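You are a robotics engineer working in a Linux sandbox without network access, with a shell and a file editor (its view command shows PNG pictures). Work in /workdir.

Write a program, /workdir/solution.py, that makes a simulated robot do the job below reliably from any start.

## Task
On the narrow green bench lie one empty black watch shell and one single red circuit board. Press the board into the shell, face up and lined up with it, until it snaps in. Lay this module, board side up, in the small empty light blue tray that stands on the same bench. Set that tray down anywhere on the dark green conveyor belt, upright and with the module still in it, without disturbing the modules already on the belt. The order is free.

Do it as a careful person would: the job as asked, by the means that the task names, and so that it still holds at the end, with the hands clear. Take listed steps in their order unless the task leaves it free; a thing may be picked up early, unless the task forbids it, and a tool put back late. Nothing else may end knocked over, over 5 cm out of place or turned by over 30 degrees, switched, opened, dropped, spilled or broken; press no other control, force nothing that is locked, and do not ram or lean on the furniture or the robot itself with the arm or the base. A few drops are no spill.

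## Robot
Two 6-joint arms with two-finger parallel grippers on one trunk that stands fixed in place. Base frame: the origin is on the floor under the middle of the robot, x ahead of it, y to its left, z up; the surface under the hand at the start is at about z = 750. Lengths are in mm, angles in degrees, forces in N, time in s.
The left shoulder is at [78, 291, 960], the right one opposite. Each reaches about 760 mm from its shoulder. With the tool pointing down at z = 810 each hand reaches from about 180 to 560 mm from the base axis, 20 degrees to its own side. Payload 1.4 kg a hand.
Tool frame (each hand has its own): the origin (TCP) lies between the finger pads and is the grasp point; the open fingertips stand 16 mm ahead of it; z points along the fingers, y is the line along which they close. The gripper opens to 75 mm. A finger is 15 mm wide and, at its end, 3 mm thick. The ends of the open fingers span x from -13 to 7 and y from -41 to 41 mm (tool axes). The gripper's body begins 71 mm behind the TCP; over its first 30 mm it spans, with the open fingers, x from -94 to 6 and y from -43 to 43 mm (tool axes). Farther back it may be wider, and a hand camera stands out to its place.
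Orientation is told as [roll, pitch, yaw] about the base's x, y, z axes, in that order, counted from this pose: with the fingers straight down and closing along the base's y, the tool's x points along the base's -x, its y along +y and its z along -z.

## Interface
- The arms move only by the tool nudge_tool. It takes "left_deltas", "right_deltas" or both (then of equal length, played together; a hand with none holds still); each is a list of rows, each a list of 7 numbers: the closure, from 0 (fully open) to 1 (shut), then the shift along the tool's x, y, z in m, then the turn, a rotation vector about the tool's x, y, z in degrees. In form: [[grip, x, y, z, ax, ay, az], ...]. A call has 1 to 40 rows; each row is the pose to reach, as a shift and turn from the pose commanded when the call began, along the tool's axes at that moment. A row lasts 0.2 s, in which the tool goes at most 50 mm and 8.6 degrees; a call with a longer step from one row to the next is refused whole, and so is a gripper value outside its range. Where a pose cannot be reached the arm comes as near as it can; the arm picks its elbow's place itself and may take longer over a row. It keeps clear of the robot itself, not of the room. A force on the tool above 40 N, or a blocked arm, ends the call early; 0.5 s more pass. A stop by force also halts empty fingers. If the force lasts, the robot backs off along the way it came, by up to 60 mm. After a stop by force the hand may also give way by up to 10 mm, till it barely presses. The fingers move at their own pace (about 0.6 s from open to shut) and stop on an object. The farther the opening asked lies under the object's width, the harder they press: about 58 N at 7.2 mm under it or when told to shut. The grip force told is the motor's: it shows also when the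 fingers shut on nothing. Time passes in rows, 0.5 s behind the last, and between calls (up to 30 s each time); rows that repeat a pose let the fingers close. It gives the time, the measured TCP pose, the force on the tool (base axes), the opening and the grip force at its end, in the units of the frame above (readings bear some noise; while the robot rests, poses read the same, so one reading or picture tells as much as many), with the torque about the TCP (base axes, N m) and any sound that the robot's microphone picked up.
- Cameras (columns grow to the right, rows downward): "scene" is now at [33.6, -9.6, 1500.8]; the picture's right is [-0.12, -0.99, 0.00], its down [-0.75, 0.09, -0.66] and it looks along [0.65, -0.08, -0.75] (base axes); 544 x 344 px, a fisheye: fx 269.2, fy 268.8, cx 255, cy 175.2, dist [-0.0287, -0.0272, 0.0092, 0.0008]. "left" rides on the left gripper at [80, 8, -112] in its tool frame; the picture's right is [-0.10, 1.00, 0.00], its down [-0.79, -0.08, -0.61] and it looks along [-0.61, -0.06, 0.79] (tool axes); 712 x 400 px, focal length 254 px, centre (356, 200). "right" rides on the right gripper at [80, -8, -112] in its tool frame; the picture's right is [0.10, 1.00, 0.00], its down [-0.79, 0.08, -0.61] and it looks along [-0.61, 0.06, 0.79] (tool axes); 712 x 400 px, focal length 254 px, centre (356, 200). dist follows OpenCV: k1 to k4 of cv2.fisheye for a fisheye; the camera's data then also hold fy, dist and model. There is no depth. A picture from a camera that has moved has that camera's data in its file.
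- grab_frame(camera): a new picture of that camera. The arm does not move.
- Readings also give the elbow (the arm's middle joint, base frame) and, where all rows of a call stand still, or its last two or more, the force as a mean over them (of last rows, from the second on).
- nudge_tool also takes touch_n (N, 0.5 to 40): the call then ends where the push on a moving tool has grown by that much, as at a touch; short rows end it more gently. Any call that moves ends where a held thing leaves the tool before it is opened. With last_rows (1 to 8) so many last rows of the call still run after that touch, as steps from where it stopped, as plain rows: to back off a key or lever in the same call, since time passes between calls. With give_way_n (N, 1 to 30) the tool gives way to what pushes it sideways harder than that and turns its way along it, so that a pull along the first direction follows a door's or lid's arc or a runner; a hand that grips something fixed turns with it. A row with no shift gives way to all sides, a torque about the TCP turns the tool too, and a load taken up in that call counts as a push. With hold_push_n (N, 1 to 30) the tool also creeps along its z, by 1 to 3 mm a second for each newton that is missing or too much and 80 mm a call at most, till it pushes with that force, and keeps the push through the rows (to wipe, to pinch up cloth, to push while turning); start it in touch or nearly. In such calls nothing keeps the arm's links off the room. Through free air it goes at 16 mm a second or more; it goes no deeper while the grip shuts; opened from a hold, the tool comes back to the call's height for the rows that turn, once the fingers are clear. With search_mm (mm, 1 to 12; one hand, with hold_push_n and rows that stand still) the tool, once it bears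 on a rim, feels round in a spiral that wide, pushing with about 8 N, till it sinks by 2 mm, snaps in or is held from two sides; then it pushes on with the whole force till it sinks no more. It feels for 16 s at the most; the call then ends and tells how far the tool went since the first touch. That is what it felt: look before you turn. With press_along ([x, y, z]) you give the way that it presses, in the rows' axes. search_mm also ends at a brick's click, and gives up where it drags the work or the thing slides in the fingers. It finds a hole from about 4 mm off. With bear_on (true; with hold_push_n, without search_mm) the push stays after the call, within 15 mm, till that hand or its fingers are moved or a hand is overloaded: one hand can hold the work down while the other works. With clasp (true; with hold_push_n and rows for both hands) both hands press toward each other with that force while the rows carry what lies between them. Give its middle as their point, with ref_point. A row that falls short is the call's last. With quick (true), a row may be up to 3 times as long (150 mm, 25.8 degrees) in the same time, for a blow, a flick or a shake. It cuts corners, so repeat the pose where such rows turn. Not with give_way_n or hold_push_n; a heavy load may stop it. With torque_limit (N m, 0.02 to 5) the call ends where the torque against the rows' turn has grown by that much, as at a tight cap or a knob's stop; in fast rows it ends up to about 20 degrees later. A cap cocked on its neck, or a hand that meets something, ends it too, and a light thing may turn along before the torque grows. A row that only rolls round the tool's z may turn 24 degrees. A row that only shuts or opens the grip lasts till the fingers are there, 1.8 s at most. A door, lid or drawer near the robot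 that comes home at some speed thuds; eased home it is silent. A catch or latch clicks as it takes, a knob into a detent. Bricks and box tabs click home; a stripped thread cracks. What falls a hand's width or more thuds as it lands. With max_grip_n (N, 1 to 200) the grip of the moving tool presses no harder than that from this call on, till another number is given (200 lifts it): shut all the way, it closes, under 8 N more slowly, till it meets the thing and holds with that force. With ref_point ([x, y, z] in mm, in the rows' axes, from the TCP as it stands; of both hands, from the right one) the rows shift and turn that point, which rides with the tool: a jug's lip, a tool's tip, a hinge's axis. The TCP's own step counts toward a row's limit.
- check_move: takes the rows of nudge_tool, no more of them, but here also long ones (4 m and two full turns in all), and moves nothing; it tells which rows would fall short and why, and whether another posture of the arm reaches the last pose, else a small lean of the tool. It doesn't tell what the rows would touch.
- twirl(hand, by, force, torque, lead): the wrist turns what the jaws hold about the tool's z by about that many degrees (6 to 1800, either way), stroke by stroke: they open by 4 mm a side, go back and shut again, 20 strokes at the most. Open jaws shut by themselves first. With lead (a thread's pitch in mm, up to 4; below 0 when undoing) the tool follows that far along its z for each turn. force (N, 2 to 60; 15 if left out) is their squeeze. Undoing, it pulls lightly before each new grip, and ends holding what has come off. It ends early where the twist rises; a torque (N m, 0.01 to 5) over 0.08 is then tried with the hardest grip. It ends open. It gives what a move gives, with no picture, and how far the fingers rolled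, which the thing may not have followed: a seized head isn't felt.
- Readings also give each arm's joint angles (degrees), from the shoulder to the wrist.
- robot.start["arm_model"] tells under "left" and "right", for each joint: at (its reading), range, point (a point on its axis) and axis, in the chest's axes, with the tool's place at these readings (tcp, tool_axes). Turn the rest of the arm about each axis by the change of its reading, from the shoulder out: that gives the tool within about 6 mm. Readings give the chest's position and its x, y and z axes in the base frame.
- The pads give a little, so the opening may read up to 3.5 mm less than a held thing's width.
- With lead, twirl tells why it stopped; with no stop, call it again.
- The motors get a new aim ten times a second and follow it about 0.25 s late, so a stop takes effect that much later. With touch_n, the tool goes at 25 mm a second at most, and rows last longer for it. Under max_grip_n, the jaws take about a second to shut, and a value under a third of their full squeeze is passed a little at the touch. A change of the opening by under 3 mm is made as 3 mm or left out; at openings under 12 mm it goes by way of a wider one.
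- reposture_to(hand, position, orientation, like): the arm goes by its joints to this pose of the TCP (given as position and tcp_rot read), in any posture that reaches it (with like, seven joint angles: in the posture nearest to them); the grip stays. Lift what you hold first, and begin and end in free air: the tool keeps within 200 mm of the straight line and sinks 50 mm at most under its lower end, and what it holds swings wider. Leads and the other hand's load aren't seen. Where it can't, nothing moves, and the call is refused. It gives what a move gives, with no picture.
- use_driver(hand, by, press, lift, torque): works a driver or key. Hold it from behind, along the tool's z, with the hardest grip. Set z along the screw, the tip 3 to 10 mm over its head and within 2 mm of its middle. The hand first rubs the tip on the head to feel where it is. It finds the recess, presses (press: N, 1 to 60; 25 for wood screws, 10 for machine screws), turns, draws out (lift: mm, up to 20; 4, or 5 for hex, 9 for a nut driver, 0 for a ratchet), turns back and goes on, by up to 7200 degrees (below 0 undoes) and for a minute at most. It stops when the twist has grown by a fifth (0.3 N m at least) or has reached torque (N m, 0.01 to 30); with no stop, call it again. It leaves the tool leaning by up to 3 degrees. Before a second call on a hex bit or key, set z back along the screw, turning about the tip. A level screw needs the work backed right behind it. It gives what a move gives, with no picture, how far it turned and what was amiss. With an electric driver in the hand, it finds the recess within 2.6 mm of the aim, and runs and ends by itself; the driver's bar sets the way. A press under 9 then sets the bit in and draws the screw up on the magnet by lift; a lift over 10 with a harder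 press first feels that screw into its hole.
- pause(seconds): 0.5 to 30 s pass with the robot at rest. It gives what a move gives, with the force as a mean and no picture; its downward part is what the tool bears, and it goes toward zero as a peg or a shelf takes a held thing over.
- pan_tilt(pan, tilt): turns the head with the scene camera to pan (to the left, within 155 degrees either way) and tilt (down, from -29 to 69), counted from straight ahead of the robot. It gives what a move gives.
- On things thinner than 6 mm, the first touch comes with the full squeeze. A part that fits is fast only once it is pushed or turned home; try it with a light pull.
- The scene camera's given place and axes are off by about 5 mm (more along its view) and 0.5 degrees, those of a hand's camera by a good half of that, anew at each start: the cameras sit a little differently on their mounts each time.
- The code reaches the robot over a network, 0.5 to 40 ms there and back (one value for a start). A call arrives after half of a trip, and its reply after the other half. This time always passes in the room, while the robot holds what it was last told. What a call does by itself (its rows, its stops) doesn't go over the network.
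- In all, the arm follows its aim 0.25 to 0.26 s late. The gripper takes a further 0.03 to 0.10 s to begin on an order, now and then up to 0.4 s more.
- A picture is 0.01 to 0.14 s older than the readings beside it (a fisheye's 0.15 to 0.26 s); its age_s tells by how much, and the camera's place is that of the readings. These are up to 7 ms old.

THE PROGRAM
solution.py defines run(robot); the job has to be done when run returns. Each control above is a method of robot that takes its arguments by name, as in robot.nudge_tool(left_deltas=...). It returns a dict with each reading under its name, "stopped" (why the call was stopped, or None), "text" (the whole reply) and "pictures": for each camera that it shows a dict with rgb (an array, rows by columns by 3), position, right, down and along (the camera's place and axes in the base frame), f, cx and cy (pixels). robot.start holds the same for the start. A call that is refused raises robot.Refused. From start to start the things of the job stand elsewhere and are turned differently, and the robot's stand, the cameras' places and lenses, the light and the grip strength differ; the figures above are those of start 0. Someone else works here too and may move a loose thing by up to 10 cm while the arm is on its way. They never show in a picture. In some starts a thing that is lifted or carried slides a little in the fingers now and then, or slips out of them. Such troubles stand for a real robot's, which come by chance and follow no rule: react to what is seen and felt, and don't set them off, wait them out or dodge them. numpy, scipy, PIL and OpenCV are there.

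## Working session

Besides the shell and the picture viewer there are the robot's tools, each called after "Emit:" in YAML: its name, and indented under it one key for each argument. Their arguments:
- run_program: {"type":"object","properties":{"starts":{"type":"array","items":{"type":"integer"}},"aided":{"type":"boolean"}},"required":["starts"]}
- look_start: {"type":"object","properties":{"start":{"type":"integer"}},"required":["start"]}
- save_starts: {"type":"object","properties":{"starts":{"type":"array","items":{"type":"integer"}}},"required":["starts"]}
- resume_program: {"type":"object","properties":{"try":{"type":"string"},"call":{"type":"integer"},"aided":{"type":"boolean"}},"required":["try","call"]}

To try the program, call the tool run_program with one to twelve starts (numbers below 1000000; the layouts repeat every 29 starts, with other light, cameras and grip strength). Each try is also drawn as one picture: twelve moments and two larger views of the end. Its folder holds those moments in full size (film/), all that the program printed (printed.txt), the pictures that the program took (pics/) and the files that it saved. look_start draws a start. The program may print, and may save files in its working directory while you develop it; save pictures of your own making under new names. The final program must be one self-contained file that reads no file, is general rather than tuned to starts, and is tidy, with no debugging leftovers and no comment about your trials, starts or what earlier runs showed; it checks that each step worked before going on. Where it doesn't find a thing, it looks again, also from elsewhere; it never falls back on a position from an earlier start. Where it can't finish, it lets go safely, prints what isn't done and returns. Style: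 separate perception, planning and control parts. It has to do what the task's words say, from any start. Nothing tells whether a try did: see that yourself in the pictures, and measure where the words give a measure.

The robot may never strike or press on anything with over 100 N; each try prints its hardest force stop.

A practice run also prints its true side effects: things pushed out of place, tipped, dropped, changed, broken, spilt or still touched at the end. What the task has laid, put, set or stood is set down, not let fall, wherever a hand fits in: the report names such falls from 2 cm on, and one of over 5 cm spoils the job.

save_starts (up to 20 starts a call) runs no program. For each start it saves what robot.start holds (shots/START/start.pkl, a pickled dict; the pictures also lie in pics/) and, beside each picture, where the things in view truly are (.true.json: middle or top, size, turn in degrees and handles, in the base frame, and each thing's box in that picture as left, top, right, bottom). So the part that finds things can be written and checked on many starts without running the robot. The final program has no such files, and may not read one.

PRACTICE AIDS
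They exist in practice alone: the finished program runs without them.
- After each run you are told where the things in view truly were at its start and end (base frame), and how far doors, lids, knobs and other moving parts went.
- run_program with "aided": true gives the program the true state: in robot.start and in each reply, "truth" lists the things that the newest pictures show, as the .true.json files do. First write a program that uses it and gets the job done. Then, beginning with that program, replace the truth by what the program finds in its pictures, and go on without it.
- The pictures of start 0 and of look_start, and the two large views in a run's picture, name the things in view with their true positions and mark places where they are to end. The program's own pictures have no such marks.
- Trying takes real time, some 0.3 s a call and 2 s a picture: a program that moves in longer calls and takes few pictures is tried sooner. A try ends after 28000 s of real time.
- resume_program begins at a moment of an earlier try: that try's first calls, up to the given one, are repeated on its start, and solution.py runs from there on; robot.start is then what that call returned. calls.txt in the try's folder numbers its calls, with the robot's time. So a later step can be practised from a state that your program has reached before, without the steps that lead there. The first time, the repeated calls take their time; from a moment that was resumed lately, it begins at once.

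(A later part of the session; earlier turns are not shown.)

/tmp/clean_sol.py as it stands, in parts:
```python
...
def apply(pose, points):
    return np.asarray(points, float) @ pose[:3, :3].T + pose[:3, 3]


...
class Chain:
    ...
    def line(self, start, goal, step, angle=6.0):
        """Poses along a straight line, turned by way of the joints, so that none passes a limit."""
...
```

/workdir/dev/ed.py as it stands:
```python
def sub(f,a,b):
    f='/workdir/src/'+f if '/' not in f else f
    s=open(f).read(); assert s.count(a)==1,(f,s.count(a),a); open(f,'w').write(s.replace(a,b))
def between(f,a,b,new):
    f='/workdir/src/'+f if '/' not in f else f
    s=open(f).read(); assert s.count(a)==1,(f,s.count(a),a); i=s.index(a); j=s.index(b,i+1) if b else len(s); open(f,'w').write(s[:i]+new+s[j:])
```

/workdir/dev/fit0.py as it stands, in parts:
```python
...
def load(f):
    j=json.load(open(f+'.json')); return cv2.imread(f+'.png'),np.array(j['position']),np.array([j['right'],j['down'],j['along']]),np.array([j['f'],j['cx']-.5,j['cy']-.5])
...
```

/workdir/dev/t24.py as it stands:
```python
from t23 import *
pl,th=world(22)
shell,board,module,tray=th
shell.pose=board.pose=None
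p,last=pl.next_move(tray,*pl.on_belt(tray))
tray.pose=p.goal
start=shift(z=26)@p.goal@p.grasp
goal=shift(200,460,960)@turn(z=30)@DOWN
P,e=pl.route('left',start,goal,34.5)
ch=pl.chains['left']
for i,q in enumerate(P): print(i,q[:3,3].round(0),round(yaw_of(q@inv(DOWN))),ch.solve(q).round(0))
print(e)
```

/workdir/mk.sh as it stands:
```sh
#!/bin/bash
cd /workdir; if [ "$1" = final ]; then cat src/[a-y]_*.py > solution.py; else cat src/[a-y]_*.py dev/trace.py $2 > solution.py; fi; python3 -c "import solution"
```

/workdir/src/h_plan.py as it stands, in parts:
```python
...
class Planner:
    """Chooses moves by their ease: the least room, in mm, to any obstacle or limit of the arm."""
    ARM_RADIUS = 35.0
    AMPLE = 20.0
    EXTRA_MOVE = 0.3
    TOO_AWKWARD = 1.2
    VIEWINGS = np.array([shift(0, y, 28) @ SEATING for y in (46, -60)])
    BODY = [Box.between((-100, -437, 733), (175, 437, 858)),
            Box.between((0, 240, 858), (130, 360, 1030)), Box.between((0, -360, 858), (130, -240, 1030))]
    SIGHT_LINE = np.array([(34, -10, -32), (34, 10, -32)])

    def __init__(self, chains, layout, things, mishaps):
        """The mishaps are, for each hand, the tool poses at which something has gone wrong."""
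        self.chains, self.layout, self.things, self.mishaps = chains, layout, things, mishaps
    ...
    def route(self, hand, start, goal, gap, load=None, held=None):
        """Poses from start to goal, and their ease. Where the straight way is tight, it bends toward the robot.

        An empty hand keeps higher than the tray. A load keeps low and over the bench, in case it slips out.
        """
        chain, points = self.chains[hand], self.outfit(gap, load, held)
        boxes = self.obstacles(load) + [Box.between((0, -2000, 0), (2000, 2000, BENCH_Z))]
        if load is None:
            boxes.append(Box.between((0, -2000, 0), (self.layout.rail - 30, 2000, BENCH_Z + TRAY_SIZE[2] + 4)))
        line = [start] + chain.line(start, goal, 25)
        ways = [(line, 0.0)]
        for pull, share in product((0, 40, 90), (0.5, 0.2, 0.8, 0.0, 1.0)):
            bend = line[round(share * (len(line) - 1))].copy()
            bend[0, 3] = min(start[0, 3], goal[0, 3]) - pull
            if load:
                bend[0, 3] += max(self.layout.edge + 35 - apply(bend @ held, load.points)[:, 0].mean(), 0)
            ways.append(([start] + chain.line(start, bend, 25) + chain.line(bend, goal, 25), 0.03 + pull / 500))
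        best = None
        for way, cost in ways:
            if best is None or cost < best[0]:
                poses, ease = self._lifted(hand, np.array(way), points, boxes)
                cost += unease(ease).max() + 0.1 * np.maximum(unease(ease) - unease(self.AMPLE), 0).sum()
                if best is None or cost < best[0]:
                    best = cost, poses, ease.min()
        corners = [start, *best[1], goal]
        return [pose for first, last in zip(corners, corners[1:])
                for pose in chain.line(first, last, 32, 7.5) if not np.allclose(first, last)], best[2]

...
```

```bash
cd /workdir; export OMP_NUM_THREADS=1; python3 - <<'E'
exec(open('dev/ed.py').read())
between('src/h_plan.py','        ways = [(line, 0.0)]','        best = None\n        for way, cost in ways','''        near, far = sorted((start[0, 3], goal[0, 3]))
        ways = [(line, 0.0)]
        for x, share in product((near + (far - near) / 3, near, near - 40, near - 90), (0.5, 0.2, 0.8, 0.0, 1.0)):
            bend = line[round(share * (len(line) - 1))].copy()
            bend[0, 3] = max(x, min(near, self.NEAREST_X))
            if load:
                bend[0, 3] += max(self.layout.edge + 35 - apply(bend @ held, load.points)[:, 0].mean(), 0)
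            way = [start] + chain.line(start, bend, 25) + chain.line(bend, goal, 25)
            ways.append((way, 0.03 + max(near - x, 0) / 500))
''')
sub('src/h_plan.py','    AMPLE = 20.0\n','    AMPLE = 20.0\n    NEAREST_X = 190.0\n')
E
cat dev/ed.py; sed -n '/def route/,/def _lifted/p' src/h_plan.py; ./mk.sh; cd dev; python3 t24.py | tail -24; python3 t23.py 0 1 > /tmp/p0_after.txt;  diff /tmp/p0_before.txt /tmp/p0_after.txt | cut -c1-330
```

```text
def sub(f,a,b):
    f='/workdir/src/'+f if '/' not in f else f
    s=open(f).read(); assert s.count(a)==1,(f,s.count(a),a); open(f,'w').write(s.replace(a,b))
def between(f,a,b,new):
    f='/workdir/src/'+f if '/' not in f else f
    s=open(f).read(); assert s.count(a)==1,(f,s.count(a),a); i=s.index(a); j=s.index(b,i+1) if b else len(s); open(f,'w').write(s[:i]+new+s[j:])
    def route(self, hand, start, goal, gap, load=None, held=None):
        """Poses from start to goal, and their ease. Where the straight way is tight, it bends toward the robot.

        An empty hand keeps higher than the tray. A load keeps low and over the bench, in case it slips out.
        """
        chain, points = self.chains[hand], self.outfit(gap, load, held)
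        boxes = self.obstacles(load) + [Box.between((0, -2000, 0), (2000, 2000, BENCH_Z))]
        if load is None:
            boxes.append(Box.between((0, -2000, 0), (self.layout.rail - 30, 2000, BENCH_Z + TRAY_SIZE[2] + 4)))
        line = [start] + chain.line(start, goal, 25)
        near, far = sorted((start[0, 3], goal[0, 3]))
        ways = [(line, 0.0)]
        for x, share in product((near + (far - near) / 3, near, near - 40, near - 90), (0.5, 0.2, 0.8, 0.0, 1.0)):
            bend = line[round(share * (len(line) - 1))].copy()
            bend[0, 3] = max(x, min(near, self.NEAREST_X))
            if load:
                bend[0, 3] += max(self.layout.edge + 35 - apply(bend @ held, load.points)[:, 0].mean(), 0)
            way = [start] + chain.line(start, bend, 25) + chain.line(bend, goal, 25)
            ways.append((way, 0.03 + max(near - x, 0) / 500))
        best = None
        for way, cost in ways:
            if best is None or cost < best[0]:
                poses, ease = self._lifted(hand, np.array(way), points, boxes)
                cost += unease(ease).max() + 0.1 * np.maximum(unease(ease) - unease(self.AMPLE), 0).sum()
                if best is None or cost < best[0]:
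                    best = cost, poses, ease.min()
        corners = [start, *best[1], goal]
        return [pose for first, last in zip(corners, corners[1:])
                for pose in chain.line(first, last, 32, 7.5) if not np.allclose(first, last)], best[2]

    def _lifted(self, hand, poses, points, boxes):
4 [482. 144. 843.] 82 [-10.  31.  90.  42. -13. -96.]
5 [460. 149. 846.] 81 [-10.  26.  96.  40. -13. -95.]
6 [437. 155. 848.] 80 [-10.  22. 102.  39. -12. -94.]
7 [414. 161. 845.] 79 [-10.  18. 108.  37. -12. -92.]
8 [392. 167. 847.] 78 [-10.  13. 114.  36. -11. -91.]
9 [369. 173. 844.] 77 [-10.   9. 119.  35. -11. -90.]
10 [347. 179. 846.] 77 [ -9.   4. 124.  35. -10. -89.]
11 [324. 185. 849.] 76 [ -9.  -1. 128.  36. -10. -88.]
12 [315. 206. 852.] 73 [ -6.  -4. 129.  39.  -9. -80.]
13 [305. 227. 861.] 70 [ -2.  -7. 128.  44.  -8. -73.]
14 [296. 248. 870.] 66 [  2.  -9. 127.  49.  -7. -65.]
15 [286. 269. 879.] 63 [  6. -11. 126.  54.  -6. -57.]
16 [276. 291. 888.] 59 [ 11. -13. 124.  58.  -6. -49.]
17 [267. 312. 897.] 56 [ 15. -13. 122.  62.  -5. -41.]
18 [257. 333. 914.] 52 [ 20. -14. 118.  68.  -4. -32.]
19 [253. 344. 925.] 50 [ 22. -14. 115.  72.  -4. -28.]
20 [248. 354. 937.] 49 [ 25. -14. 112.  75.  -4. -24.]
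21 [243. 365. 948.] 47 [ 27. -13. 109.  78.  -3. -20.]
22 [238. 375. 960.] 45 [ 29. -13. 106.  82.  -3. -16.]
23 [229. 396. 957.] 41 [ 33. -11. 105.  82.  -2.  -8.]
24 [219. 418. 954.] 37 [ 38.  -9. 104.  82.  -2.   0.]
25 [210. 439. 951.] 34 [ 42.  -6. 103.  82.  -1.   8.]
26 [200. 460. 960.] 30 [46. -4. 99. 85. -0. 16.]
11.611370086669922
1c1
< 0.37 45 15 44 | 0 mvNone s(258,-46,126) b(369,-140,89) t(294,184,165) edge214 |  s(258,-46,126)>l(276,-30,29) 0.37 e20; ins r 0.01 pick 0.00 e20 press 0.08; m>l0(271,184,-15) 0.16 e19 t>l5(619,30,50) 0.17 e15
---
> 0.37 45 15 39 | 0 mvNone s(258,-46,126) b(369,-140,89) t(294,184,165) edge214 |  s(258,-46,126)>l(276,-30,29) 0.37 e20; ins r 0.01 pick 0.00 e20 press 0.08; m>l0(271,184,-15) 0.16 e19 t>l5(619,30,50) 0.17 e15
7,9c7,9
< 0.28 104 10 66 | 6 mvNone s(381,-60,163) b(370,-190,89) t(336,160,99) edge214 |  s(381,-60,163)>r(317,-60,29) 0.28 e20; ins r 0.01 pick 0.00 e20 press 0.00; m>l0(327,180,-81) 0.17 e16 t>l5(623,0,40) 0.24 e10
< 0.33 74 11 39 | 7 mvNone s(316,-192,-156) b(369,-290,89) t(309,-18,102) edge214 |  s(316,-192,-156)>r(317,-180,-89) 0.21 e20; ins r 0.01 pick 0.00 e20 press 0.05; m>r0(318,-37,102) 0.17 e11 t>r7(592,-180,0) 0.33 e15
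< 0.25 60 11 36 | 8 mvNone s(324,-47,143) b(419,-140,89) t(410,177,-109) edge264 |  s(324,-47,143)>r(326,-60,29) 0.25 e20; ins r 0.01 pick 0.01 e20 press 0.00; m>l0(412,199,-109) 0.17 e16 t>l9(632,60,-100) 0.18 e11
---
> 0.28 104 10 34 | 6 mvNone s(381,-60,163) b(370,-190,89) t(336,160,99) edge214 |  s(381,-60,163)>r(317,-60,29) 0.28 e20; ins r 0.01 pick 0.00 e20 press 0.00; m>l0(327,180,-81) 0.17 e16 t>l5(623,0,40) 0.24 e10
> 0.33 77 11 39 | 7 mvNone s(316,-192,-156) b(369,-290,89) t(309,-18,102) edge214 |  s(316,-192,-156)>r(317,-180,-89) 0.21 e20; ins r 0.01 pick 0.00 e20 press 0.05; m>r0(318,-37,102) 0.17 e11 t>r7(592,-180,0) 0.33 e15
> 0.25 60 11 34 | 8 mvNone s(324,-47,143) b(419,-140,89) t(410,177,-109) edge264 |  s(324,-47,143)>r(326,-60,29) 0.25 e20; ins r 0.01 pick 0.01 e20 press 0.00; m>l0(412,199,-109) 0.17 e16 t>l9(632,60,-100) 0.18 e11
15c15
< 0.78 62 7 36 | 14 mvNone s(478,-65,-13) b(418,-140,89) t(371,214,69) edge263 |  s(478,-65,-13)>r(325,-60,29) 0.78 e7; ins r 0.01 pick 0.01 e20 press 0.00; m>l0(373,236,-111) 0.17 e17 t>l3(631,60,80) 0.19 e12
---
> 0.78 62 7 34 | 14 mvNone s(478,-65,-13) b(418,-140,89) t(371,214,69) edge263 |  s(478,-65,-13)>r(325,-60,29) 0.78 e7; ins r 0.01 pick 0.01 e20 press 0.00; m>l0(373,236,-111) 0.17 e17 t>l3(631,60,80) 0.19 e14
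25c25
< 0.23 62 11 36 | 24 mvNone s(385,-45,17) b(418,-140,89) t(431,156,-91) edge263 |  s(385,-45,17)>r(325,-60,29) 0.22 e20; ins r 0.01 pick 0.01 e20 press 0.00; m>l0(425,177,-91) 0.17 e17 t>l9(631,60,-100) 0.23 e11
---
> 0.23 62 11 34 | 24 mvNone s(385,-45,17) b(418,-140,89) t(431,156,-91) edge263 |  s(385,-45,17)>r(325,-60,29) 0.22 e20; ins r 0.01 pick 0.01 e20 press 0.00; m>l0(425,177,-91) 0.17 e17 t>l9(631,60,-100) 0.23 e11
```

Emit:
run_program:
  starts: [100,101,102,103,104,105,106,107,108,109,110,111]
  aided: true

```text
start 100: the program ran to its end; ended at 222 s after 181 calls; force stops 0; side effects: none; picture: runs/024_start100/film.png
truly, at the start (base frame, mm): wet-glued watch module middle [355.0, -113.0, 755.0], turned -92.0 degrees; small light blue tray top [439.0, 213.0, 754.0], turned 100.0 degrees; small light blue tray middle [439.0, 213.0, 774.0], turned 100.0 degrees; green conveyor belt middle [716.0, 0.0, 711.0], turned 90.0 degrees; wet-glued red circuit board middle [412.0, -127.0, 754.0], turned 90.0 degrees; red circuit board middle [324.0, -386.0, 792.0], turned 118.0 degrees; red circuit board middle [285.0, -389.0, 786.0], turned 68.0 degrees; red circuit board middle [293.0, -378.0, 779.0], turned 26.0 degrees; red circuit board middle [360.0, -397.0, 786.0], turned 84.0 degrees; red circuit board middle [382.0, -396.0, 782.0], turned 158.0 degrees; red circuit board middle [279.0, -404.0, 794.0], turned -158.0 degrees; red circuit board middle [305.0, -420.0, 789.0], turned 23.0 degrees; red circuit board middle [302.0, -412.0, 783.0], turned -45.0 degrees; red circuit board middle [303.0, -426.0, 786.0], turned -60.0 degrees; red circuit board middle [399.0, -413.0, 801.0], turned 38.0 degrees; red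 circuit board middle [387.0, -418.0, 785.0], turned -24.0 degrees
truly, at the end (base frame, mm): wet-glued watch module middle [636.0, 77.0, 755.0], turned -91.0 degrees; small light blue tray top [642.0, 56.0, 750.0], turned 89.0 degrees; small light blue tray middle [642.0, 56.0, 770.0], turned 89.0 degrees; green conveyor belt middle [716.0, 0.0, 711.0], turned 90.0 degrees; red circuit board middle [284.0, -493.0, 796.0], turned 111.0 degrees; red circuit board middle [269.0, -519.0, 781.0], turned -176.0 degrees; red circuit board middle [279.0, -404.0, 794.0], turned -158.0 degrees; red circuit board middle [299.0, -483.0, 786.0], turned 137.0 degrees; red circuit board middle [276.0, -520.0, 776.0], turned -163.0 degrees; red circuit board middle [298.0, -479.0, 780.0], turned 11.0 degrees; red circuit board middle [303.0, -426.0, 786.0], turned -60.0 degrees; red circuit board middle [285.0, -389.0, 786.0], turned 68.0 degrees; red circuit board middle [305.0, -420.0, 789.0], turned 23.0 degrees; red circuit board middle [302.0, -412.0, 783.0], turned -45.0 degrees; red circuit board middle [313.0, -522.0, 788.0], turned -104.0 degrees; red circuit board middle [301.0, -436.0, 775.0], turned -57.0 degrees
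Done: the tray stands on the belt with the module in it.
calls 181 t 221.9 cpu 36

start 101: the program ran to its end; ended at 194 s after 173 calls; force stops 0; side effects: none; picture: runs/024_start101/film.png
truly, at the start (base frame, mm): wet-glued watch module middle [478.0, -65.0, 755.0], turned -14.0 degrees; small light blue tray top [371.0, 214.0, 754.0], turned 69.0 degrees; small light blue tray middle [371.0, 214.0, 774.0], turned 69.0 degrees; green conveyor belt middle [716.0, 0.0, 711.0], turned 90.0 degrees; red circuit board middle [313.0, -522.0, 788.0], turned -104.0 degrees; red circuit board middle [375.0, -503.0, 796.0], turned 176.0 degrees; red circuit board middle [284.0, -493.0, 796.0], turned 111.0 degrees; red circuit board middle [394.0, -523.0, 795.0], turned -76.0 degrees; red circuit board middle [312.0, -527.0, 786.0], turned -23.0 degrees; red circuit board middle [299.0, -483.0, 786.0], turned 137.0 degrees; red circuit board middle [366.0, -521.0, 782.0], turned 171.0 degrees; red circuit board middle [384.0, -488.0, 787.0], turned 25.0 degrees; red circuit board middle [354.0, -500.0, 778.0], turned 176.0 degrees; red circuit board middle [269.0, -519.0, 781.0], turned -176.0 degrees; red circuit board middle [361.0, -545.0, 787.0], turned -47.0 degrees; red circuit board middle [298.0, -479.0, 780.0], turned 11.0 degrees
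truly, at the end (base frame, mm): wet-glued watch module middle [636.0, 6.0, 755.0], turned 84.0 degrees; small light blue tray top [633.0, 31.0, 750.0], turned 84.0 degrees; small light blue tray middle [633.0, 31.0, 770.0], turned 84.0 degrees; green conveyor belt middle [716.0, 0.0, 711.0], turned 90.0 degrees; red circuit board middle [284.0, -493.0, 796.0], turned 111.0 degrees; red circuit board middle [269.0, -519.0, 781.0], turned -176.0 degrees; red circuit board middle [279.0, -404.0, 794.0], turned -158.0 degrees; red circuit board middle [276.0, -520.0, 776.0], turned -163.0 degrees; red circuit board middle [299.0, -483.0, 786.0], turned 137.0 degrees; red circuit board middle [298.0, -479.0, 780.0], turned 11.0 degrees; red circuit board middle [303.0, -426.0, 786.0], turned -60.0 degrees; red circuit board middle [285.0, -389.0, 786.0], turned 68.0 degrees; red circuit board middle [305.0, -420.0, 789.0], turned 23.0 degrees; red circuit board middle [302.0, -412.0, 783.0], turned -45.0 degrees; red circuit board middle [313.0, -522.0, 788.0], turned -104.0 degrees; red circuit board middle [285.0, -527.0, 779.0], turned -76.0 degrees
Done: the tray stands on the belt with the module in it.
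calls 173 t 194.2 cpu 30

start 102: the program ran to its end; ended at 214 s after 183 calls; force stops 0; side effects: none; picture: runs/024_start102/film.png
truly, at the start (base frame, mm): wet-glued watch module middle [384.0, -34.0, 755.0], turned -65.0 degrees; small light blue tray top [415.0, 105.0, 754.0], turned 162.0 degrees; small light blue tray middle [415.0, 105.0, 774.0], turned 162.0 degrees; green conveyor belt middle [716.0, 0.0, 711.0], turned 90.0 degrees; wet-glued red circuit board middle [412.0, -127.0, 754.0], turned 90.0 degrees; red circuit board middle [324.0, -386.0, 792.0], turned 118.0 degrees; red circuit board middle [285.0, -389.0, 786.0], turned 68.0 degrees; red circuit board middle [293.0, -378.0, 779.0], turned 26.0 degrees; red circuit board middle [279.0, -404.0, 794.0], turned -158.0 degrees; red circuit board middle [360.0, -397.0, 786.0], turned 84.0 degrees; red circuit board middle [382.0, -396.0, 782.0], turned 158.0 degrees; red circuit board middle [305.0, -420.0, 789.0], turned 23.0 degrees; red circuit board middle [302.0, -412.0, 783.0], turned -45.0 degrees; red circuit board middle [303.0, -426.0, 786.0], turned -60.0 degrees; red circuit board middle [399.0, -413.0, 801.0], turned 38.0 degrees; red circuit board middle [387.0, -418.0, 785.0], turned -24.0 degrees
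truly, at the end (base frame, mm): wet-glued watch module middle [632.0, 88.0, 755.0], turned -10.0 degrees; small light blue tray top [652.0, 92.0, 750.0], turned 170.0 degrees; small light blue tray middle [652.0, 92.0, 770.0], turned 170.0 degrees; green conveyor belt middle [716.0, 0.0, 711.0], turned 90.0 degrees; red circuit board middle [284.0, -493.0, 796.0], turned 111.0 degrees; red circuit board middle [279.0, -404.0, 794.0], turned -158.0 degrees; red circuit board middle [269.0, -519.0, 781.0], turned -176.0 degrees; red circuit board middle [299.0, -483.0, 786.0], turned 137.0 degrees; red circuit board middle [285.0, -389.0, 786.0], turned 68.0 degrees; red circuit board middle [303.0, -426.0, 786.0], turned -60.0 degrees; red circuit board middle [276.0, -520.0, 776.0], turned -163.0 degrees; red circuit board middle [305.0, -420.0, 789.0], turned 23.0 degrees; red circuit board middle [302.0, -412.0, 783.0], turned -45.0 degrees; red circuit board middle [298.0, -479.0, 780.0], turned 11.0 degrees; red circuit board middle [301.0, -436.0, 775.0], turned -57.0 degrees; red circuit board middle [313.0, -522.0, 788.0], turned -104.0 degrees
Done: the tray stands on the belt with the module in it.
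calls 183 t 213.6 cpu 34

start 103: the program ran to its end; ended at 250 s after 197 calls; force stops 0; side effects: none; picture: runs/024_start103/film.png
truly, at the start (base frame, mm): wet-glued watch module middle [469.0, -11.0, 755.0], turned 116.0 degrees; small light blue tray top [409.0, 246.0, 754.0], turned 63.0 degrees; small light blue tray middle [409.0, 246.0, 774.0], turned 63.0 degrees; green conveyor belt middle [715.0, 0.0, 711.0], turned 90.0 degrees; wet-glued red circuit board middle [413.0, -127.0, 754.0], turned 90.0 degrees; red circuit board middle [324.0, -386.0, 792.0], turned 118.0 degrees; red circuit board middle [293.0, -378.0, 779.0], turned 26.0 degrees; red circuit board middle [285.0, -389.0, 786.0], turned 68.0 degrees; red circuit board middle [360.0, -397.0, 786.0], turned 84.0 degrees; red circuit board middle [382.0, -396.0, 782.0], turned 158.0 degrees; red circuit board middle [279.0, -404.0, 794.0], turned -158.0 degrees; red circuit board middle [305.0, -420.0, 789.0], turned 23.0 degrees; red circuit board middle [302.0, -412.0, 783.0], turned -45.0 degrees; red circuit board middle [303.0, -426.0, 786.0], turned -60.0 degrees; red circuit board middle [399.0, -412.0, 801.0], turned 38.0 degrees; fitted red circuit board middle [601.0, -207.0, 758.0], turned 125.0 degrees
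truly, at the end (base frame, mm): wet-glued watch module middle [627.0, 84.0, 755.0], turned -107.0 degrees; small light blue tray top [633.0, 57.0, 750.0], turned 78.0 degrees; small light blue tray middle [633.0, 57.0, 770.0], turned 78.0 degrees; green conveyor belt middle [715.0, 0.0, 711.0], turned 90.0 degrees; red circuit board middle [284.0, -493.0, 796.0], turned 111.0 degrees; red circuit board middle [269.0, -519.0, 781.0], turned -176.0 degrees; red circuit board middle [279.0, -404.0, 794.0], turned -158.0 degrees; red circuit board middle [299.0, -483.0, 786.0], turned 137.0 degrees; red circuit board middle [276.0, -520.0, 776.0], turned -163.0 degrees; red circuit board middle [299.0, -479.0, 780.0], turned 11.0 degrees; red circuit board middle [303.0, -426.0, 786.0], turned -60.0 degrees; red circuit board middle [285.0, -389.0, 786.0], turned 68.0 degrees; red circuit board middle [305.0, -420.0, 789.0], turned 23.0 degrees; red circuit board middle [302.0, -412.0, 783.0], turned -45.0 degrees; red circuit board middle [313.0, -521.0, 788.0], turned -104.0 degrees; red circuit board middle [301.0, -435.0, 775.0], turned -57.0 degrees
Trouble: the shell is no longer where it was
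Done: the tray stands on the belt with the module in it.
calls 197 t 250.1 cpu 43

start 104: the program ran to its end; ended at 471 s after 346 calls; force stops 1, the hardest at 114 N; side effects: far module/cap tipped; inner tray tipped; far module on the floor; picture: runs/024_start104/film.png
truly, at the start (base frame, mm): wet-glued watch module middle [296.0, -30.0, 755.0], turned -2.0 degrees; small light blue tray top [344.0, 224.0, 754.0], turned 16.0 degrees; small light blue tray middle [344.0, 224.0, 774.0], turned 16.0 degrees; green conveyor belt middle [715.0, 0.0, 711.0], turned 90.0 degrees; wet-glued red circuit board middle [413.0, -127.0, 754.0], turned 90.0 degrees; red circuit board middle [324.0, -386.0, 792.0], turned 118.0 degrees; red circuit board middle [285.0, -389.0, 786.0], turned 68.0 degrees; red circuit board middle [293.0, -378.0, 779.0], turned 26.0 degrees; red circuit board middle [360.0, -397.0, 786.0], turned 84.0 degrees; red circuit board middle [279.0, -404.0, 794.0], turned -158.0 degrees; red circuit board middle [382.0, -396.0, 782.0], turned 158.0 degrees; fitted red circuit board middle [619.0, 223.0, 752.0], turned -94.0 degrees; red circuit board middle [305.0, -420.0, 789.0], turned 23.0 degrees; red circuit board middle [302.0, -412.0, 783.0], turned -45.0 degrees; red circuit board middle [303.0, -426.0, 786.0], turned -60.0 degrees; red circuit board middle [399.0, -412.0, 801.0], turned 38.0 degrees
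truly, at the end (base frame, mm): small light blue tray middle [288.0, 373.0, 797.0], turned 89.0 degrees; green conveyor belt middle [715.0, 0.0, 711.0], turned 90.0 degrees; red circuit board middle [284.0, -493.0, 796.0], turned 111.0 degrees; red circuit board middle [269.0, -519.0, 781.0], turned -176.0 degrees; red circuit board middle [279.0, -404.0, 794.0], turned -158.0 degrees; red circuit board middle [299.0, -483.0, 786.0], turned 137.0 degrees; red circuit board middle [276.0, -520.0, 776.0], turned -163.0 degrees; red circuit board middle [299.0, -479.0, 780.0], turned 11.0 degrees; red circuit board middle [303.0, -426.0, 786.0], turned -60.0 degrees; red circuit board middle [285.0, -389.0, 786.0], turned 68.0 degrees; red circuit board middle [305.0, -420.0, 789.0], turned 23.0 degrees; red circuit board middle [302.0, -412.0, 783.0], turned -45.0 degrees; red circuit board middle [313.0, -521.0, 788.0], turned -104.0 degrees; red circuit board middle [301.0, -435.0, 775.0], turned -57.0 degrees; red circuit board middle [286.0, -527.0, 779.0], turned -76.0 degrees; red circuit board middle [312.0, -527.0, 786.0], turned -23.0 degrees
Trouble: the tray is not under the hand
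Trouble: stopped in row 1 (left hand): the force on the tool passed its limit at 114 N (the readings are from after the stop); the commanded pose is now the measured one
Trouble: the module is not under the hand
Trouble: the module is not under the hand
Trouble: the tray is not under the hand
Trouble: the module is nowhere to be seen
Trouble: the module is nowhere to be seen
Not done: lay the module in the tray; set the tray on the belt; see that all is in its place.
calls 346 t 470.6 cpu 103

start 105: the program ran to its end; ended at 237 s after 215 calls; force stops 0; side effects: none; picture: runs/024_start105/film.png
truly, at the start (base frame, mm): wet-glued watch module middle [307.0, -202.0, 755.0], turned 109.0 degrees; small light blue tray top [297.0, 176.0, 754.0], turned 77.0 degrees; small light blue tray middle [297.0, 176.0, 774.0], turned 77.0 degrees; green conveyor belt middle [666.0, -50.0, 711.0], turned 90.0 degrees; wet-glued red circuit board middle [362.0, -177.0, 754.0], turned 90.0 degrees; fitted red circuit board middle [569.0, 173.0, 752.0], turned -94.0 degrees; black watch module middle [578.0, 186.0, 751.0], turned -94.0 degrees; red circuit board middle [274.0, -436.0, 792.0], turned 118.0 degrees; fitted red circuit board middle [551.0, -258.0, 758.0], turned 125.0 degrees; red circuit board middle [243.0, -428.0, 779.0], turned 26.0 degrees; red circuit board middle [235.0, -439.0, 786.0], turned 68.0 degrees; red circuit board middle [332.0, -446.0, 782.0], turned 158.0 degrees; red circuit board middle [310.0, -447.0, 786.0], turned 84.0 degrees; black watch module middle [553.0, -273.0, 751.0], turned 125.0 degrees; black charger block middle [611.0, 104.0, 1164.0], turned 90.0 degrees; red circuit board middle [349.0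, -463.0, 801.0], turned 38.0 degrees
truly, at the end (base frame, mm): wet-glued watch module middle [595.0, -53.0, 755.0], turned 80.0 degrees; small light blue tray top [580.0, 4.0, 750.0], turned -100.0 degrees; small light blue tray middle [580.0, 4.0, 770.0], turned -100.0 degrees; green conveyor belt middle [666.0, -50.0, 711.0], turned 90.0 degrees; red circuit board middle [229.0, -454.0, 794.0], turned -158.0 degrees; red circuit board middle [235.0, -439.0, 786.0], turned 68.0 degrees; red circuit board middle [253.0, -476.0, 786.0], turned -60.0 degrees; red circuit board middle [255.0, -470.0, 789.0], turned 23.0 degrees; red circuit board middle [252.0, -462.0, 783.0], turned -45.0 degrees; red circuit board middle [274.0, -436.0, 792.0], turned 118.0 degrees; red circuit board middle [234.0, -543.0, 796.0], turned 111.0 degrees; red circuit board middle [243.0, -428.0, 779.0], turned 26.0 degrees; red circuit board middle [251.0, -486.0, 775.0], turned -57.0 degrees; red circuit board middle [249.0, -533.0, 786.0], turned 137.0 degrees; red circuit board middle [248.0, -529.0, 780.0], turned 11.0 degrees; red circuit board middle [219.0, -569.0, 781.0], turned -176.0 degrees
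Done: the tray stands on the belt with the module in it.
calls 215 t 237.3 cpu 40

start 106: the program ran to its end; ended at 268 s after 225 calls; force stops 0; side effects: none; picture: runs/024_start106/film.png
truly, at the start (base frame, mm): wet-glued watch module middle [457.0, 51.0, 755.0], turned -99.0 degrees; small light blue tray top [419.0, 184.0, 754.0], turned 98.0 degrees; small light blue tray middle [419.0, 184.0, 774.0], turned 98.0 degrees; green conveyor belt middle [716.0, 50.0, 711.0], turned 90.0 degrees; wet-glued red circuit board middle [412.0, -77.0, 754.0], turned 90.0 degrees; red circuit board middle [324.0, -336.0, 792.0], turned 118.0 degrees; red circuit board middle [285.0, -339.0, 786.0], turned 68.0 degrees; red circuit board middle [293.0, -328.0, 779.0], turned 26.0 degrees; red circuit board middle [360.0, -347.0, 786.0], turned 84.0 degrees; red circuit board middle [279.0, -354.0, 794.0], turned -158.0 degrees; red circuit board middle [382.0, -346.0, 782.0], turned 158.0 degrees; red circuit board middle [305.0, -370.0, 789.0], turned 23.0 degrees; red circuit board middle [302.0, -362.0, 783.0], turned -45.0 degrees; red circuit board middle [303.0, -376.0, 786.0], turned -60.0 degrees; red circuit board middle [399.0, -363.0, 801.0], turned 38.0 degrees; red circuit board middle [387.0, -368.0, 785.0], turned -24.0 degrees
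truly, at the end (base frame, mm): wet-glued watch module middle [629.0, 117.0, 755.0], turned -101.0 degrees; small light blue tray top [632.0, 94.0, 750.0], turned 80.0 degrees; small light blue tray middle [632.0, 94.0, 770.0], turned 80.0 degrees; green conveyor belt middle [716.0, 50.0, 711.0], turned 90.0 degrees; red circuit board middle [284.0, -443.0, 796.0], turned 111.0 degrees; red circuit board middle [269.0, -469.0, 781.0], turned -176.0 degrees; red circuit board middle [276.0, -470.0, 776.0], turned -163.0 degrees; red circuit board middle [299.0, -433.0, 786.0], turned 137.0 degrees; red circuit board middle [313.0, -472.0, 788.0], turned -104.0 degrees; red circuit board middle [298.0, -429.0, 780.0], turned 11.0 degrees; red circuit board middle [285.0, -477.0, 779.0], turned -76.0 degrees; red circuit board middle [279.0, -354.0, 794.0], turned -158.0 degrees; red circuit board middle [312.0, -477.0, 786.0], turned -23.0 degrees; red circuit board middle [303.0, -376.0, 786.0], turned -60.0 degrees; red circuit board middle [305.0, -370.0, 789.0], turned 23.0 degrees; red circuit board middle [301.0, -386.0, 775.0], turned -57.0 degrees
Trouble: the tray is no longer where it was
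Trouble: stopped in row 3 (left hand): the held thing left the tool; the commanded pose is now the measured one
Done: the tray stands on the belt with the module in it.
calls 225 t 267.9 cpu 42

start 107: the program ran to its end; ended at 210 s after 174 calls; force stops 0; side effects: none; picture: runs/024_start107/film.png
truly, at the start (base frame, mm): wet-glued watch module middle [278.0, -5.0, 755.0], turned -144.0 degrees; small light blue tray top [336.0, 157.0, 754.0], turned 104.0 degrees; small light blue tray middle [336.0, 157.0, 774.0], turned 104.0 degrees; green conveyor belt middle [665.0, 0.0, 711.0], turned 90.0 degrees; wet-glued red circuit board middle [363.0, -127.0, 754.0], turned 90.0 degrees; red circuit board middle [274.0, -386.0, 792.0], turned 118.0 degrees; fitted red circuit board middle [551.0, -207.0, 758.0], turned 125.0 degrees; red circuit board middle [243.0, -378.0, 779.0], turned 26.0 degrees; red circuit board middle [332.0, -396.0, 782.0], turned 158.0 degrees; red circuit board middle [235.0, -389.0, 786.0], turned 68.0 degrees; red circuit board middle [310.0, -397.0, 786.0], turned 84.0 degrees; black watch module middle [553.0, -223.0, 751.0], turned 125.0 degrees; fitted red circuit board middle [569.0, 223.0, 752.0], turned -94.0 degrees; red circuit board middle [349.0, -412.0, 801.0], turned 38.0 degrees; red circuit board middle [229.0, -404.0, 794.0], turned -158.0 degrees; red circuit board middle [337.0, -418.0, 785.0], turned -24.0 degrees
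truly, at the end (base frame, mm): wet-glued watch module middle [626.0, 49.0, 755.0], turned -132.0 degrees; small light blue tray top [611.0, 25.0, 750.0], turned 48.0 degrees; small light blue tray middle [611.0, 25.0, 770.0], turned 48.0 degrees; green conveyor belt middle [665.0, 0.0, 711.0], turned 90.0 degrees; red circuit board middle [234.0, -493.0, 796.0], turned 111.0 degrees; red circuit board middle [229.0, -404.0, 794.0], turned -158.0 degrees; red circuit board middle [249.0, -483.0, 786.0], turned 137.0 degrees; red circuit board middle [219.0, -519.0, 781.0], turned -176.0 degrees; red circuit board middle [253.0, -426.0, 786.0], turned -60.0 degrees; red circuit board middle [249.0, -479.0, 780.0], turned 11.0 degrees; red circuit board middle [255.0, -420.0, 789.0], turned 23.0 degrees; red circuit board middle [226.0, -520.0, 776.0], turned -163.0 degrees; red circuit board middle [252.0, -412.0, 783.0], turned -45.0 degrees; red circuit board middle [251.0, -435.0, 775.0], turned -57.0 degrees; red circuit board middle [263.0, -521.0, 788.0], turned -104.0 degrees; red circuit board middle [235.0, -389.0, 786.0], turned 68.0 degrees
Done: the tray stands on the belt with the module in it.
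calls 174 t 209.5 cpu 33

start 108: the program ran to its end; ended at 233 s after 191 calls; force stops 0; side effects: none; picture: runs/024_start108/film.png
truly, at the start (base frame, mm): wet-glued watch module middle [283.0, -88.0, 755.0], turned -173.0 degrees; small light blue tray top [346.0, 104.0, 754.0], turned -76.0 degrees; small light blue tray middle [346.0, 104.0, 774.0], turned -76.0 degrees; green conveyor belt middle [716.0, -50.0, 711.0], turned 90.0 degrees; wet-glued red circuit board middle [412.0, -177.0, 754.0], turned 90.0 degrees; red circuit board middle [324.0, -436.0, 792.0], turned 118.0 degrees; red circuit board middle [285.0, -439.0, 786.0], turned 68.0 degrees; red circuit board middle [293.0, -428.0, 779.0], turned 26.0 degrees; red circuit board middle [360.0, -447.0, 786.0], turned 84.0 degrees; red circuit board middle [382.0, -446.0, 782.0], turned 158.0 degrees; red circuit board middle [279.0, -454.0, 794.0], turned -158.0 degrees; red circuit board middle [305.0, -470.0, 789.0], turned 23.0 degrees; red circuit board middle [399.0, -463.0, 801.0], turned 38.0 degrees; red circuit board middle [302.0, -462.0, 783.0], turned -45.0 degrees; red circuit board middle [303.0, -476.0, 786.0], turned -60.0 degrees; red circuit board middle [387.0, -468.0, 785.0], turned -24.0 degrees
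truly, at the end (base frame, mm): wet-glued watch module middle [677.0, -103.0, 755.0], turned 129.0 degrees; small light blue tray top [663.0, -96.0, 750.0], turned -50.0 degrees; small light blue tray middle [663.0, -96.0, 770.0], turned -50.0 degrees; green conveyor belt middle [716.0, -50.0, 711.0], turned 90.0 degrees; red circuit board middle [279.0, -454.0, 794.0], turned -158.0 degrees; red circuit board middle [285.0, -439.0, 786.0], turned 68.0 degrees; red circuit board middle [303.0, -476.0, 786.0], turned -60.0 degrees; red circuit board middle [305.0, -470.0, 789.0], turned 23.0 degrees; red circuit board middle [302.0, -462.0, 783.0], turned -45.0 degrees; red circuit board middle [293.0, -428.0, 779.0], turned 26.0 degrees; red circuit board middle [324.0, -436.0, 792.0], turned 118.0 degrees; red circuit board middle [284.0, -543.0, 796.0], turned 111.0 degrees; red circuit board middle [301.0, -486.0, 775.0], turned -57.0 degrees; red circuit board middle [299.0, -533.0, 786.0], turned 137.0 degrees; red circuit board middle [269.0, -569.0, 781.0], turned -176.0 degrees; red circuit board middle [298.0, -529.0, 780.0], turned 11.0 degrees
Trouble: the fingers did not get round the module
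Done: the tray stands on the belt with the module in it.
calls 191 t 233.4 cpu 37

start 109: the program ran to its end; ended at 245 s after 223 calls; force stops 1, the hardest at 40 N; side effects: none; picture: runs/024_start109/film.png
truly, at the start (base frame, mm): wet-glued watch module middle [291.0, 53.0, 755.0], turned 108.0 degrees; small light blue tray top [373.0, 301.0, 754.0], turned 78.0 degrees; small light blue tray middle [373.0, 301.0, 774.0], turned 78.0 degrees; green conveyor belt middle [716.0, 50.0, 711.0], turned 90.0 degrees; wet-glued red circuit board middle [412.0, -77.0, 754.0], turned 90.0 degrees; red circuit board middle [285.0, -339.0, 786.0], turned 68.0 degrees; red circuit board middle [324.0, -336.0, 792.0], turned 118.0 degrees; red circuit board middle [293.0, -328.0, 779.0], turned 26.0 degrees; red circuit board middle [279.0, -354.0, 794.0], turned -158.0 degrees; red circuit board middle [360.0, -347.0, 786.0], turned 84.0 degrees; red circuit board middle [305.0, -370.0, 789.0], turned 23.0 degrees; red circuit board middle [302.0, -362.0, 783.0], turned -45.0 degrees; red circuit board middle [382.0, -346.0, 782.0], turned 158.0 degrees; red circuit board middle [303.0, -376.0, 786.0], turned -60.0 degrees; red circuit board middle [399.0, -363.0, 801.0], turned 38.0 degrees; red circuit board middle [387.0, -368.0, 785.0], turned -24.0 degrees
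truly, at the end (base frame, mm): wet-glued watch module middle [625.0, 91.0, 755.0], turned -101.0 degrees; small light blue tray top [632.0, 67.0, 750.0], turned 84.0 degrees; small light blue tray middle [632.0, 67.0, 770.0], turned 84.0 degrees; green conveyor belt middle [716.0, 50.0, 711.0], turned 90.0 degrees; red circuit board middle [269.0, -469.0, 781.0], turned -176.0 degrees; red circuit board middle [284.0, -443.0, 796.0], turned 111.0 degrees; red circuit board middle [276.0, -470.0, 776.0], turned -163.0 degrees; red circuit board middle [299.0, -433.0, 786.0], turned 137.0 degrees; red circuit board middle [313.0, -472.0, 788.0], turned -104.0 degrees; red circuit board middle [285.0, -477.0, 779.0], turned -76.0 degrees; red circuit board middle [298.0, -429.0, 780.0], turned 11.0 degrees; red circuit board middle [312.0, -477.0, 786.0], turned -23.0 degrees; red circuit board middle [279.0, -354.0, 794.0], turned -158.0 degrees; red circuit board middle [303.0, -376.0, 786.0], turned -60.0 degrees; red circuit board middle [301.0, -386.0, 775.0], turned -57.0 degrees; red circuit board middle [305.0, -370.0, 789.0], turned 23.0 degrees
Trouble: stopped in row 3 (right hand): the force on the tool passed its limit at 40 N (the readings are from after the stop); the commanded pose is now the measured one
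Done: the tray stands on the belt with the module in it.
calls 223 t 244.6 cpu 36

start 110: the program ran to its end; ended at 309 s after 256 calls; force stops 0; side effects: none; picture: runs/024_start110/film.png
truly, at the start (base frame, mm): wet-glued watch module middle [459.0, -64.0, 755.0], turned 174.0 degrees; small light blue tray top [341.0, 37.0, 754.0], turned 83.0 degrees; small light blue tray middle [341.0, 37.0, 774.0], turned 83.0 degrees; green conveyor belt middle [716.0, 0.0, 711.0], turned 90.0 degrees; wet-glued red circuit board middle [412.0, -127.0, 754.0], turned 90.0 degrees; red circuit board middle [324.0, -386.0, 792.0], turned 118.0 degrees; red circuit board middle [285.0, -389.0, 786.0], turned 68.0 degrees; red circuit board middle [293.0, -378.0, 779.0], turned 26.0 degrees; red circuit board middle [360.0, -397.0, 786.0], turned 84.0 degrees; red circuit board middle [382.0, -396.0, 782.0], turned 158.0 degrees; red circuit board middle [279.0, -404.0, 794.0], turned -158.0 degrees; red circuit board middle [305.0, -420.0, 789.0], turned 23.0 degrees; red circuit board middle [302.0, -412.0, 783.0], turned -45.0 degrees; red circuit board middle [303.0, -426.0, 786.0], turned -60.0 degrees; red circuit board middle [399.0, -413.0, 801.0], turned 38.0 degrees; red circuit board middle [387.0, -418.0, 785.0], turned -24.0 degrees
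truly, at the end (base frame, mm): wet-glued watch module middle [634.0, 6.0, 755.0], turned 85.0 degrees; small light blue tray top [631.0, 32.0, 750.0], turned 85.0 degrees; small light blue tray middle [631.0, 32.0, 770.0], turned 85.0 degrees; green conveyor belt middle [716.0, 0.0, 711.0], turned 90.0 degrees; red circuit board middle [284.0, -493.0, 796.0], turned 111.0 degrees; red circuit board middle [279.0, -404.0, 794.0], turned -158.0 degrees; red circuit board middle [269.0, -519.0, 781.0], turned -176.0 degrees; red circuit board middle [299.0, -483.0, 786.0], turned 137.0 degrees; red circuit board middle [285.0, -389.0, 786.0], turned 68.0 degrees; red circuit board middle [276.0, -520.0, 776.0], turned -163.0 degrees; red circuit board middle [303.0, -426.0, 786.0], turned -60.0 degrees; red circuit board middle [305.0, -420.0, 789.0], turned 23.0 degrees; red circuit board middle [302.0, -412.0, 783.0], turned -45.0 degrees; red circuit board middle [298.0, -479.0, 780.0], turned 11.0 degrees; red circuit board middle [301.0, -436.0, 775.0], turned -57.0 degrees; red circuit board middle [313.0, -522.0, 788.0], turned -104.0 degrees
Trouble: the shell is no longer where it was
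Trouble: stopped in row 3 (left hand): the held thing left the tool; the commanded pose is now the measured one
Done: the tray stands on the belt with the module in it.
calls 256 t 309.2 cpu 51

start 111: the program ran to its end; ended at 193 s after 180 calls; force stops 0; side effects: none; picture: runs/024_start111/film.png
truly, at the start (base frame, mm): wet-glued watch module middle [385.0, -45.0, 755.0], turned 17.0 degrees; small light blue tray top [431.0, 156.0, 754.0], turned -91.0 degrees; small light blue tray middle [431.0, 156.0, 774.0], turned -91.0 degrees; green conveyor belt middle [715.0, 0.0, 711.0], turned 90.0 degrees; wet-glued red circuit board middle [413.0, -127.0, 754.0], turned 90.0 degrees; red circuit board middle [324.0, -386.0, 792.0], turned 118.0 degrees; red circuit board middle [285.0, -389.0, 786.0], turned 68.0 degrees; red circuit board middle [293.0, -378.0, 779.0], turned 26.0 degrees; red circuit board middle [279.0, -404.0, 794.0], turned -158.0 degrees; red circuit board middle [360.0, -397.0, 786.0], turned 84.0 degrees; red circuit board middle [382.0, -396.0, 782.0], turned 158.0 degrees; red circuit board middle [305.0, -420.0, 789.0], turned 23.0 degrees; red circuit board middle [302.0, -412.0, 783.0], turned -45.0 degrees; red circuit board middle [303.0, -426.0, 786.0], turned -60.0 degrees; red circuit board middle [399.0, -412.0, 801.0], turned 38.0 degrees; red circuit board middle [387.0, -418.0, 785.0], turned -24.0 degrees
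truly, at the end (base frame, mm): wet-glued watch module middle [626.0, 91.0, 755.0], turned -106.0 degrees; small light blue tray top [630.0, 66.0, 750.0], turned -96.0 degrees; small light blue tray middle [630.0, 66.0, 770.0], turned -96.0 degrees; green conveyor belt middle [715.0, 0.0, 711.0], turned 90.0 degrees; red circuit board middle [284.0, -493.0, 796.0], turned 111.0 degrees; red circuit board middle [269.0, -519.0, 781.0], turned -176.0 degrees; red circuit board middle [279.0, -404.0, 794.0], turned -158.0 degrees; red circuit board middle [299.0, -483.0, 786.0], turned 137.0 degrees; red circuit board middle [276.0, -520.0, 776.0], turned -163.0 degrees; red circuit board middle [299.0, -479.0, 780.0], turned 11.0 degrees; red circuit board middle [303.0, -426.0, 786.0], turned -60.0 degrees; red circuit board middle [285.0, -389.0, 786.0], turned 68.0 degrees; red circuit board middle [305.0, -420.0, 789.0], turned 23.0 degrees; red circuit board middle [302.0, -412.0, 783.0], turned -45.0 degrees; red circuit board middle [313.0, -521.0, 788.0], turned -104.0 degrees; red circuit board middle [301.0, -435.0, 775.0], turned -57.0 degrees
Done: the tray stands on the belt with the module in it.
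calls 180 t 193.3 cpu 29
```

```bash
cd /workdir; grep -vE "^      off|^    push|^    studs" runs/024_start104/trace.txt | cut -c1-210 | sed -n 30,110p
```

```text
    touch True 7.9 [0.2, -0.1, 3.8]
   !! 72 nudge_tool ['heard: snap']
>> 74 t79 lay_in_tray left (326.8,215.7,754.0 t0.0,0.0 y20.0) c0.18 ule[296, -30, 755]/-2/0 ray[344, 224, 774]/16/0 ard[310, -22, 758]/-2/0
>> 74 t79 pick module left  ule[296, -30, 755]/-2/0 ray[344, 224, 774]/16/0 ard[310, -22, 758]/-2/0
    route right (200.0,-460.0,960.0 t0.0,-0.0 y150.0) 24 e12
    mount None
    mount [2.49 1.07 3.05]
    search 94 hand module (295.8,-23.3,750.0 t0.0,0.0 y0.0) l0.91
    fit 94 module (295.9,-22.0,749.6 t0.9,-2.0 y-3.8) moved [ 0.1  1.4 -0.4  2.   0.9 -3.8]
    fit 96 module (296.9,-23.9,751.0 t1.1,-2.3 y-4.0) moved [ 1.1 -1.8  1.5  0.3  0.3 -0.2]
    fit 98 module (296.8,-24.6,751.4 t1.4,-2.3 y-3.9) moved [-0.1 -0.7  0.4  0.   0.2  0.1]
    fit 100 module (298.4,-24.3,751.5 t1.4,-2.6 y-3.7) moved [1.6 0.4 0.1 0.2 0.1 0.2]
    shut 101 16.1
    fit 103 module (296.4,-22.5,769.7 t1.7,-2.5 y-4.6) moved [-0.5 -0.7 -0.1 -0.4 -0.2 -1. ]
    fit 106 module (327.2,215.7,810.8 t0.2,-0.5 y20.0) moved [ 0.   0.  -0.1  0.3  0.1  0.1]
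    slide 106 (388.7,199.5,750.0 t0.0,0.0 y-153.0) 0.88
Trouble: the tray is not under the hand
>> 106 t115 recover  ule[328, 214, 817]/21/3 ray[400, 169, 774]/13/0 ard[338, 226, 819]/22/3
    fit 107 module (327.2,215.7,810.8 t0.2,-0.5 y20.1) moved [-0.  -0.   0.   0.   0.1  0. ]
>> 108 t120 set_down  ule[329, 214, 817]/21/3 ray[400, 169, 774]/13/0 ard[338, 226, 819]/22/3
    touch True 1.4 [-1.4, -3.4, 6.6]
    release module ule[331, 68, 795]/1/19 ray[411, 131, 797]/3/45 ard[345, 76, 793]/1/19
   !! 116 nudge_tool ['heard: pop, thud, thud, thud, thud', 'stopped in row 1 (left hand): the force on the tool passed its limit at 114 N (the readings are from after the stop); the commanded pose is now the m
Trouble: stopped in row 1 (left hand): the force on the tool passed its limit at 114 N (the readings are from after the stop); the commanded pose is now the measured one
>> 116 t126 recover  ule[331, 68, 795]/1/19 ray[411, 131, 797]/3/45 ard[345, 76, 793]/1/19
   !! 117 nudge_tool ['heard: thud, thud, thud, thud']
   !! 118 reposture_to ['heard: thud']
>> 118 t128 survey ule[331, 68, 795]/1/19 ray[411, 131, 797]/3/45 ard[345, 76, 793]/1/19
    search 122 head tray (276.8,419.6,750.0 t0.0,0.0 y-90.0) l0.88
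    search 122 head tray (308.4,389.6,750.0 t0.0,0.0 y-90.0) l0.78
    search 122 head module (270.3,518.2,750.0 t0.0,0.0 y100.0) l0.70
    search 122 head module (375.5,333.4,754.0 t0.0,0.0 y90.0) l0.36
    search 124 head tray (272.9,423.5,750.0 t0.0,0.0 y-90.0) l0.85
    search 124 head tray (304.5,393.5,750.0 t0.0,0.0 y-90.0) l0.76
    search 124 head module (270.6,518.4,750.0 t0.0,0.0 y110.0) l0.69
    search 124 head module (282.4,346.3,754.0 t0.0,0.0 y90.0) l0.41
    search 126 head tray (280.6,419.6,750.0 t0.0,0.0 y-90.0) l0.88
    search 126 head tray (308.4,389.6,750.0 t0.0,0.0 y-90.0) l0.78
    search 126 head module (270.2,519.7,750.0 t0.0,0.0 y100.0) l0.72
    search 126 head module (286.6,342.6,754.0 t0.0,0.0 y100.0) l0.36
    route left (304.6,377.5,792.9 t-0.5,2.2 y98.2) 33 e9
>> 126 t140 lay_in_tray left (302.7,411.2,754.0 t0.0,0.0 y-90.0) c0.16 ule[-2113, -982, 5]/157/0 ray[289, 372, 797]/93/79 ard[345, 76, 793]/1/19
>> 126 t140 pick module left  ule[-2113, -982, 5]/157/0 ray[289, 372, 797]/93/79 ard[345, 76, 793]/1/19
    search 130 hand module (227.8,560.8,750.0 t0.0,0.0 y-100.0) l0.53
Trouble: the module is not under the hand
>> 130 t147 recover  ule[-2113, -982, 5]/157/0 ray[289, 372, 797]/93/79 ard[345, 76, 793]/1/19
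>> 130 t147 survey ule[-2113, -982, 5]/157/0 ray[289, 372, 797]/93/79 ard[345, 76, 793]/1/19
    search 133 head tray (276.8,423.5,750.0 t0.0,0.0 y-90.0) l0.87
    search 133 head tray (308.4,393.5,750.0 t0.0,0.0 y-90.0) l0.77
    search 133 head module (270.3,518.1,750.0 t0.0,0.0 y100.0) l0.67
    search 133 head module (284.2,346.4,754.0 t0.0,0.0 y90.0) l0.38
    search 135 head tray (272.9,408.1,750.0 t0.0,0.0 y-90.0) l0.85
    search 135 head tray (304.5,389.6,750.0 t0.0,0.0 y-90.0) l0.75
    search 135 head module (270.6,518.5,750.0 t0.0,0.0 y110.0) l0.71
    search 135 head module (282.3,346.9,754.0 t0.0,0.0 y90.0) l0.44
    search 137 head tray (280.6,419.6,750.0 t0.0,0.0 y-90.0) l0.87
    search 137 head tray (308.4,389.6,750.0 t0.0,0.0 y-90.0) l0.77
    search 137 head module (270.2,519.8,750.0 t0.0,0.0 y90.0) l0.73
    search 137 head module (286.6,344.9,754.0 t0.0,0.0 y100.0) l0.40
    route left (304.6,377.5,792.9 t-0.5,2.2 y98.2) 33 e9
>> 137 t157 lay_in_tray left (302.7,411.2,754.0 t0.0,0.0 y-90.0) c0.31 ule[-2113, -982, 5]/157/0 ray[289, 372, 797]/93/79 ard[345, 76, 793]/1/19
>> 137 t157 pick module left  ule[-2113, -982, 5]/157/0 ray[289, 372, 797]/93/79 ard[345, 76, 793]/1/19
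    search 141 hand module (230.5,559.6,750.0 t0.0,0.0 y-100.0) l0.54
Trouble: the module is not under the hand
>> 141 t164 recover  ule[-2113, -982, 5]/157/0 ray[289, 372, 797]/93/79 ard[345, 76, 793]/1/19
>> 141 t164 survey ule[-2113, -982, 5]/157/0 ray[289, 372, 797]/93/79 ard[345, 76, 793]/1/19
    search 144 head tray (276.8,423.5,750.0 t0.0,0.0 y-90.0) l0.88
    search 144 head tray (308.4,393.5,750.0 t0.0,0.0 y-90.0) l0.77
    search 144 head module (270.3,518.2,750.0 t0.0,0.0 y100.0) l0.68
    search 144 head module (272.7,401.3,754.0 t0.0,0.0 y-80.0) l0.36
    search 146 head tray (272.9,423.5,750.0 t0.0,0.0 y-90.0) l0.85
    search 146 head tray (304.5,393.5,750.0 t0.0,0.0 y-90.0) l0.76
    search 146 head module (270.6,518.3,750.0 t0.0,0.0 y110.0) l0.70
    search 146 head module (282.4,348.6,754.0 t0.0,0.0 y90.0) l0.45
    search 148 head tray (280.6,423.5,750.0 t0.0,0.0 y-90.0) l0.87
    search 148 head tray (308.4,393.5,750.0 t0.0,0.0 y-90.0) l0.76
    search 148 head module (270.2,519.8,750.0 t0.0,0.0 y100.0) l0.71
    search 148 head module (275.2,424.7,754.0 t0.0,0.0 y-80.0) l0.40
    slide 151 (266.4,386.5,750.0 t0.0,0.0 y-90.0) 0.70
Trouble: the tray is not under the hand
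>> 151 t181 recover  ule[-2113, -982, 5]/157/0 ray[289, 372, 797]/93/79 ard[345, 76, 793]/1/19
```

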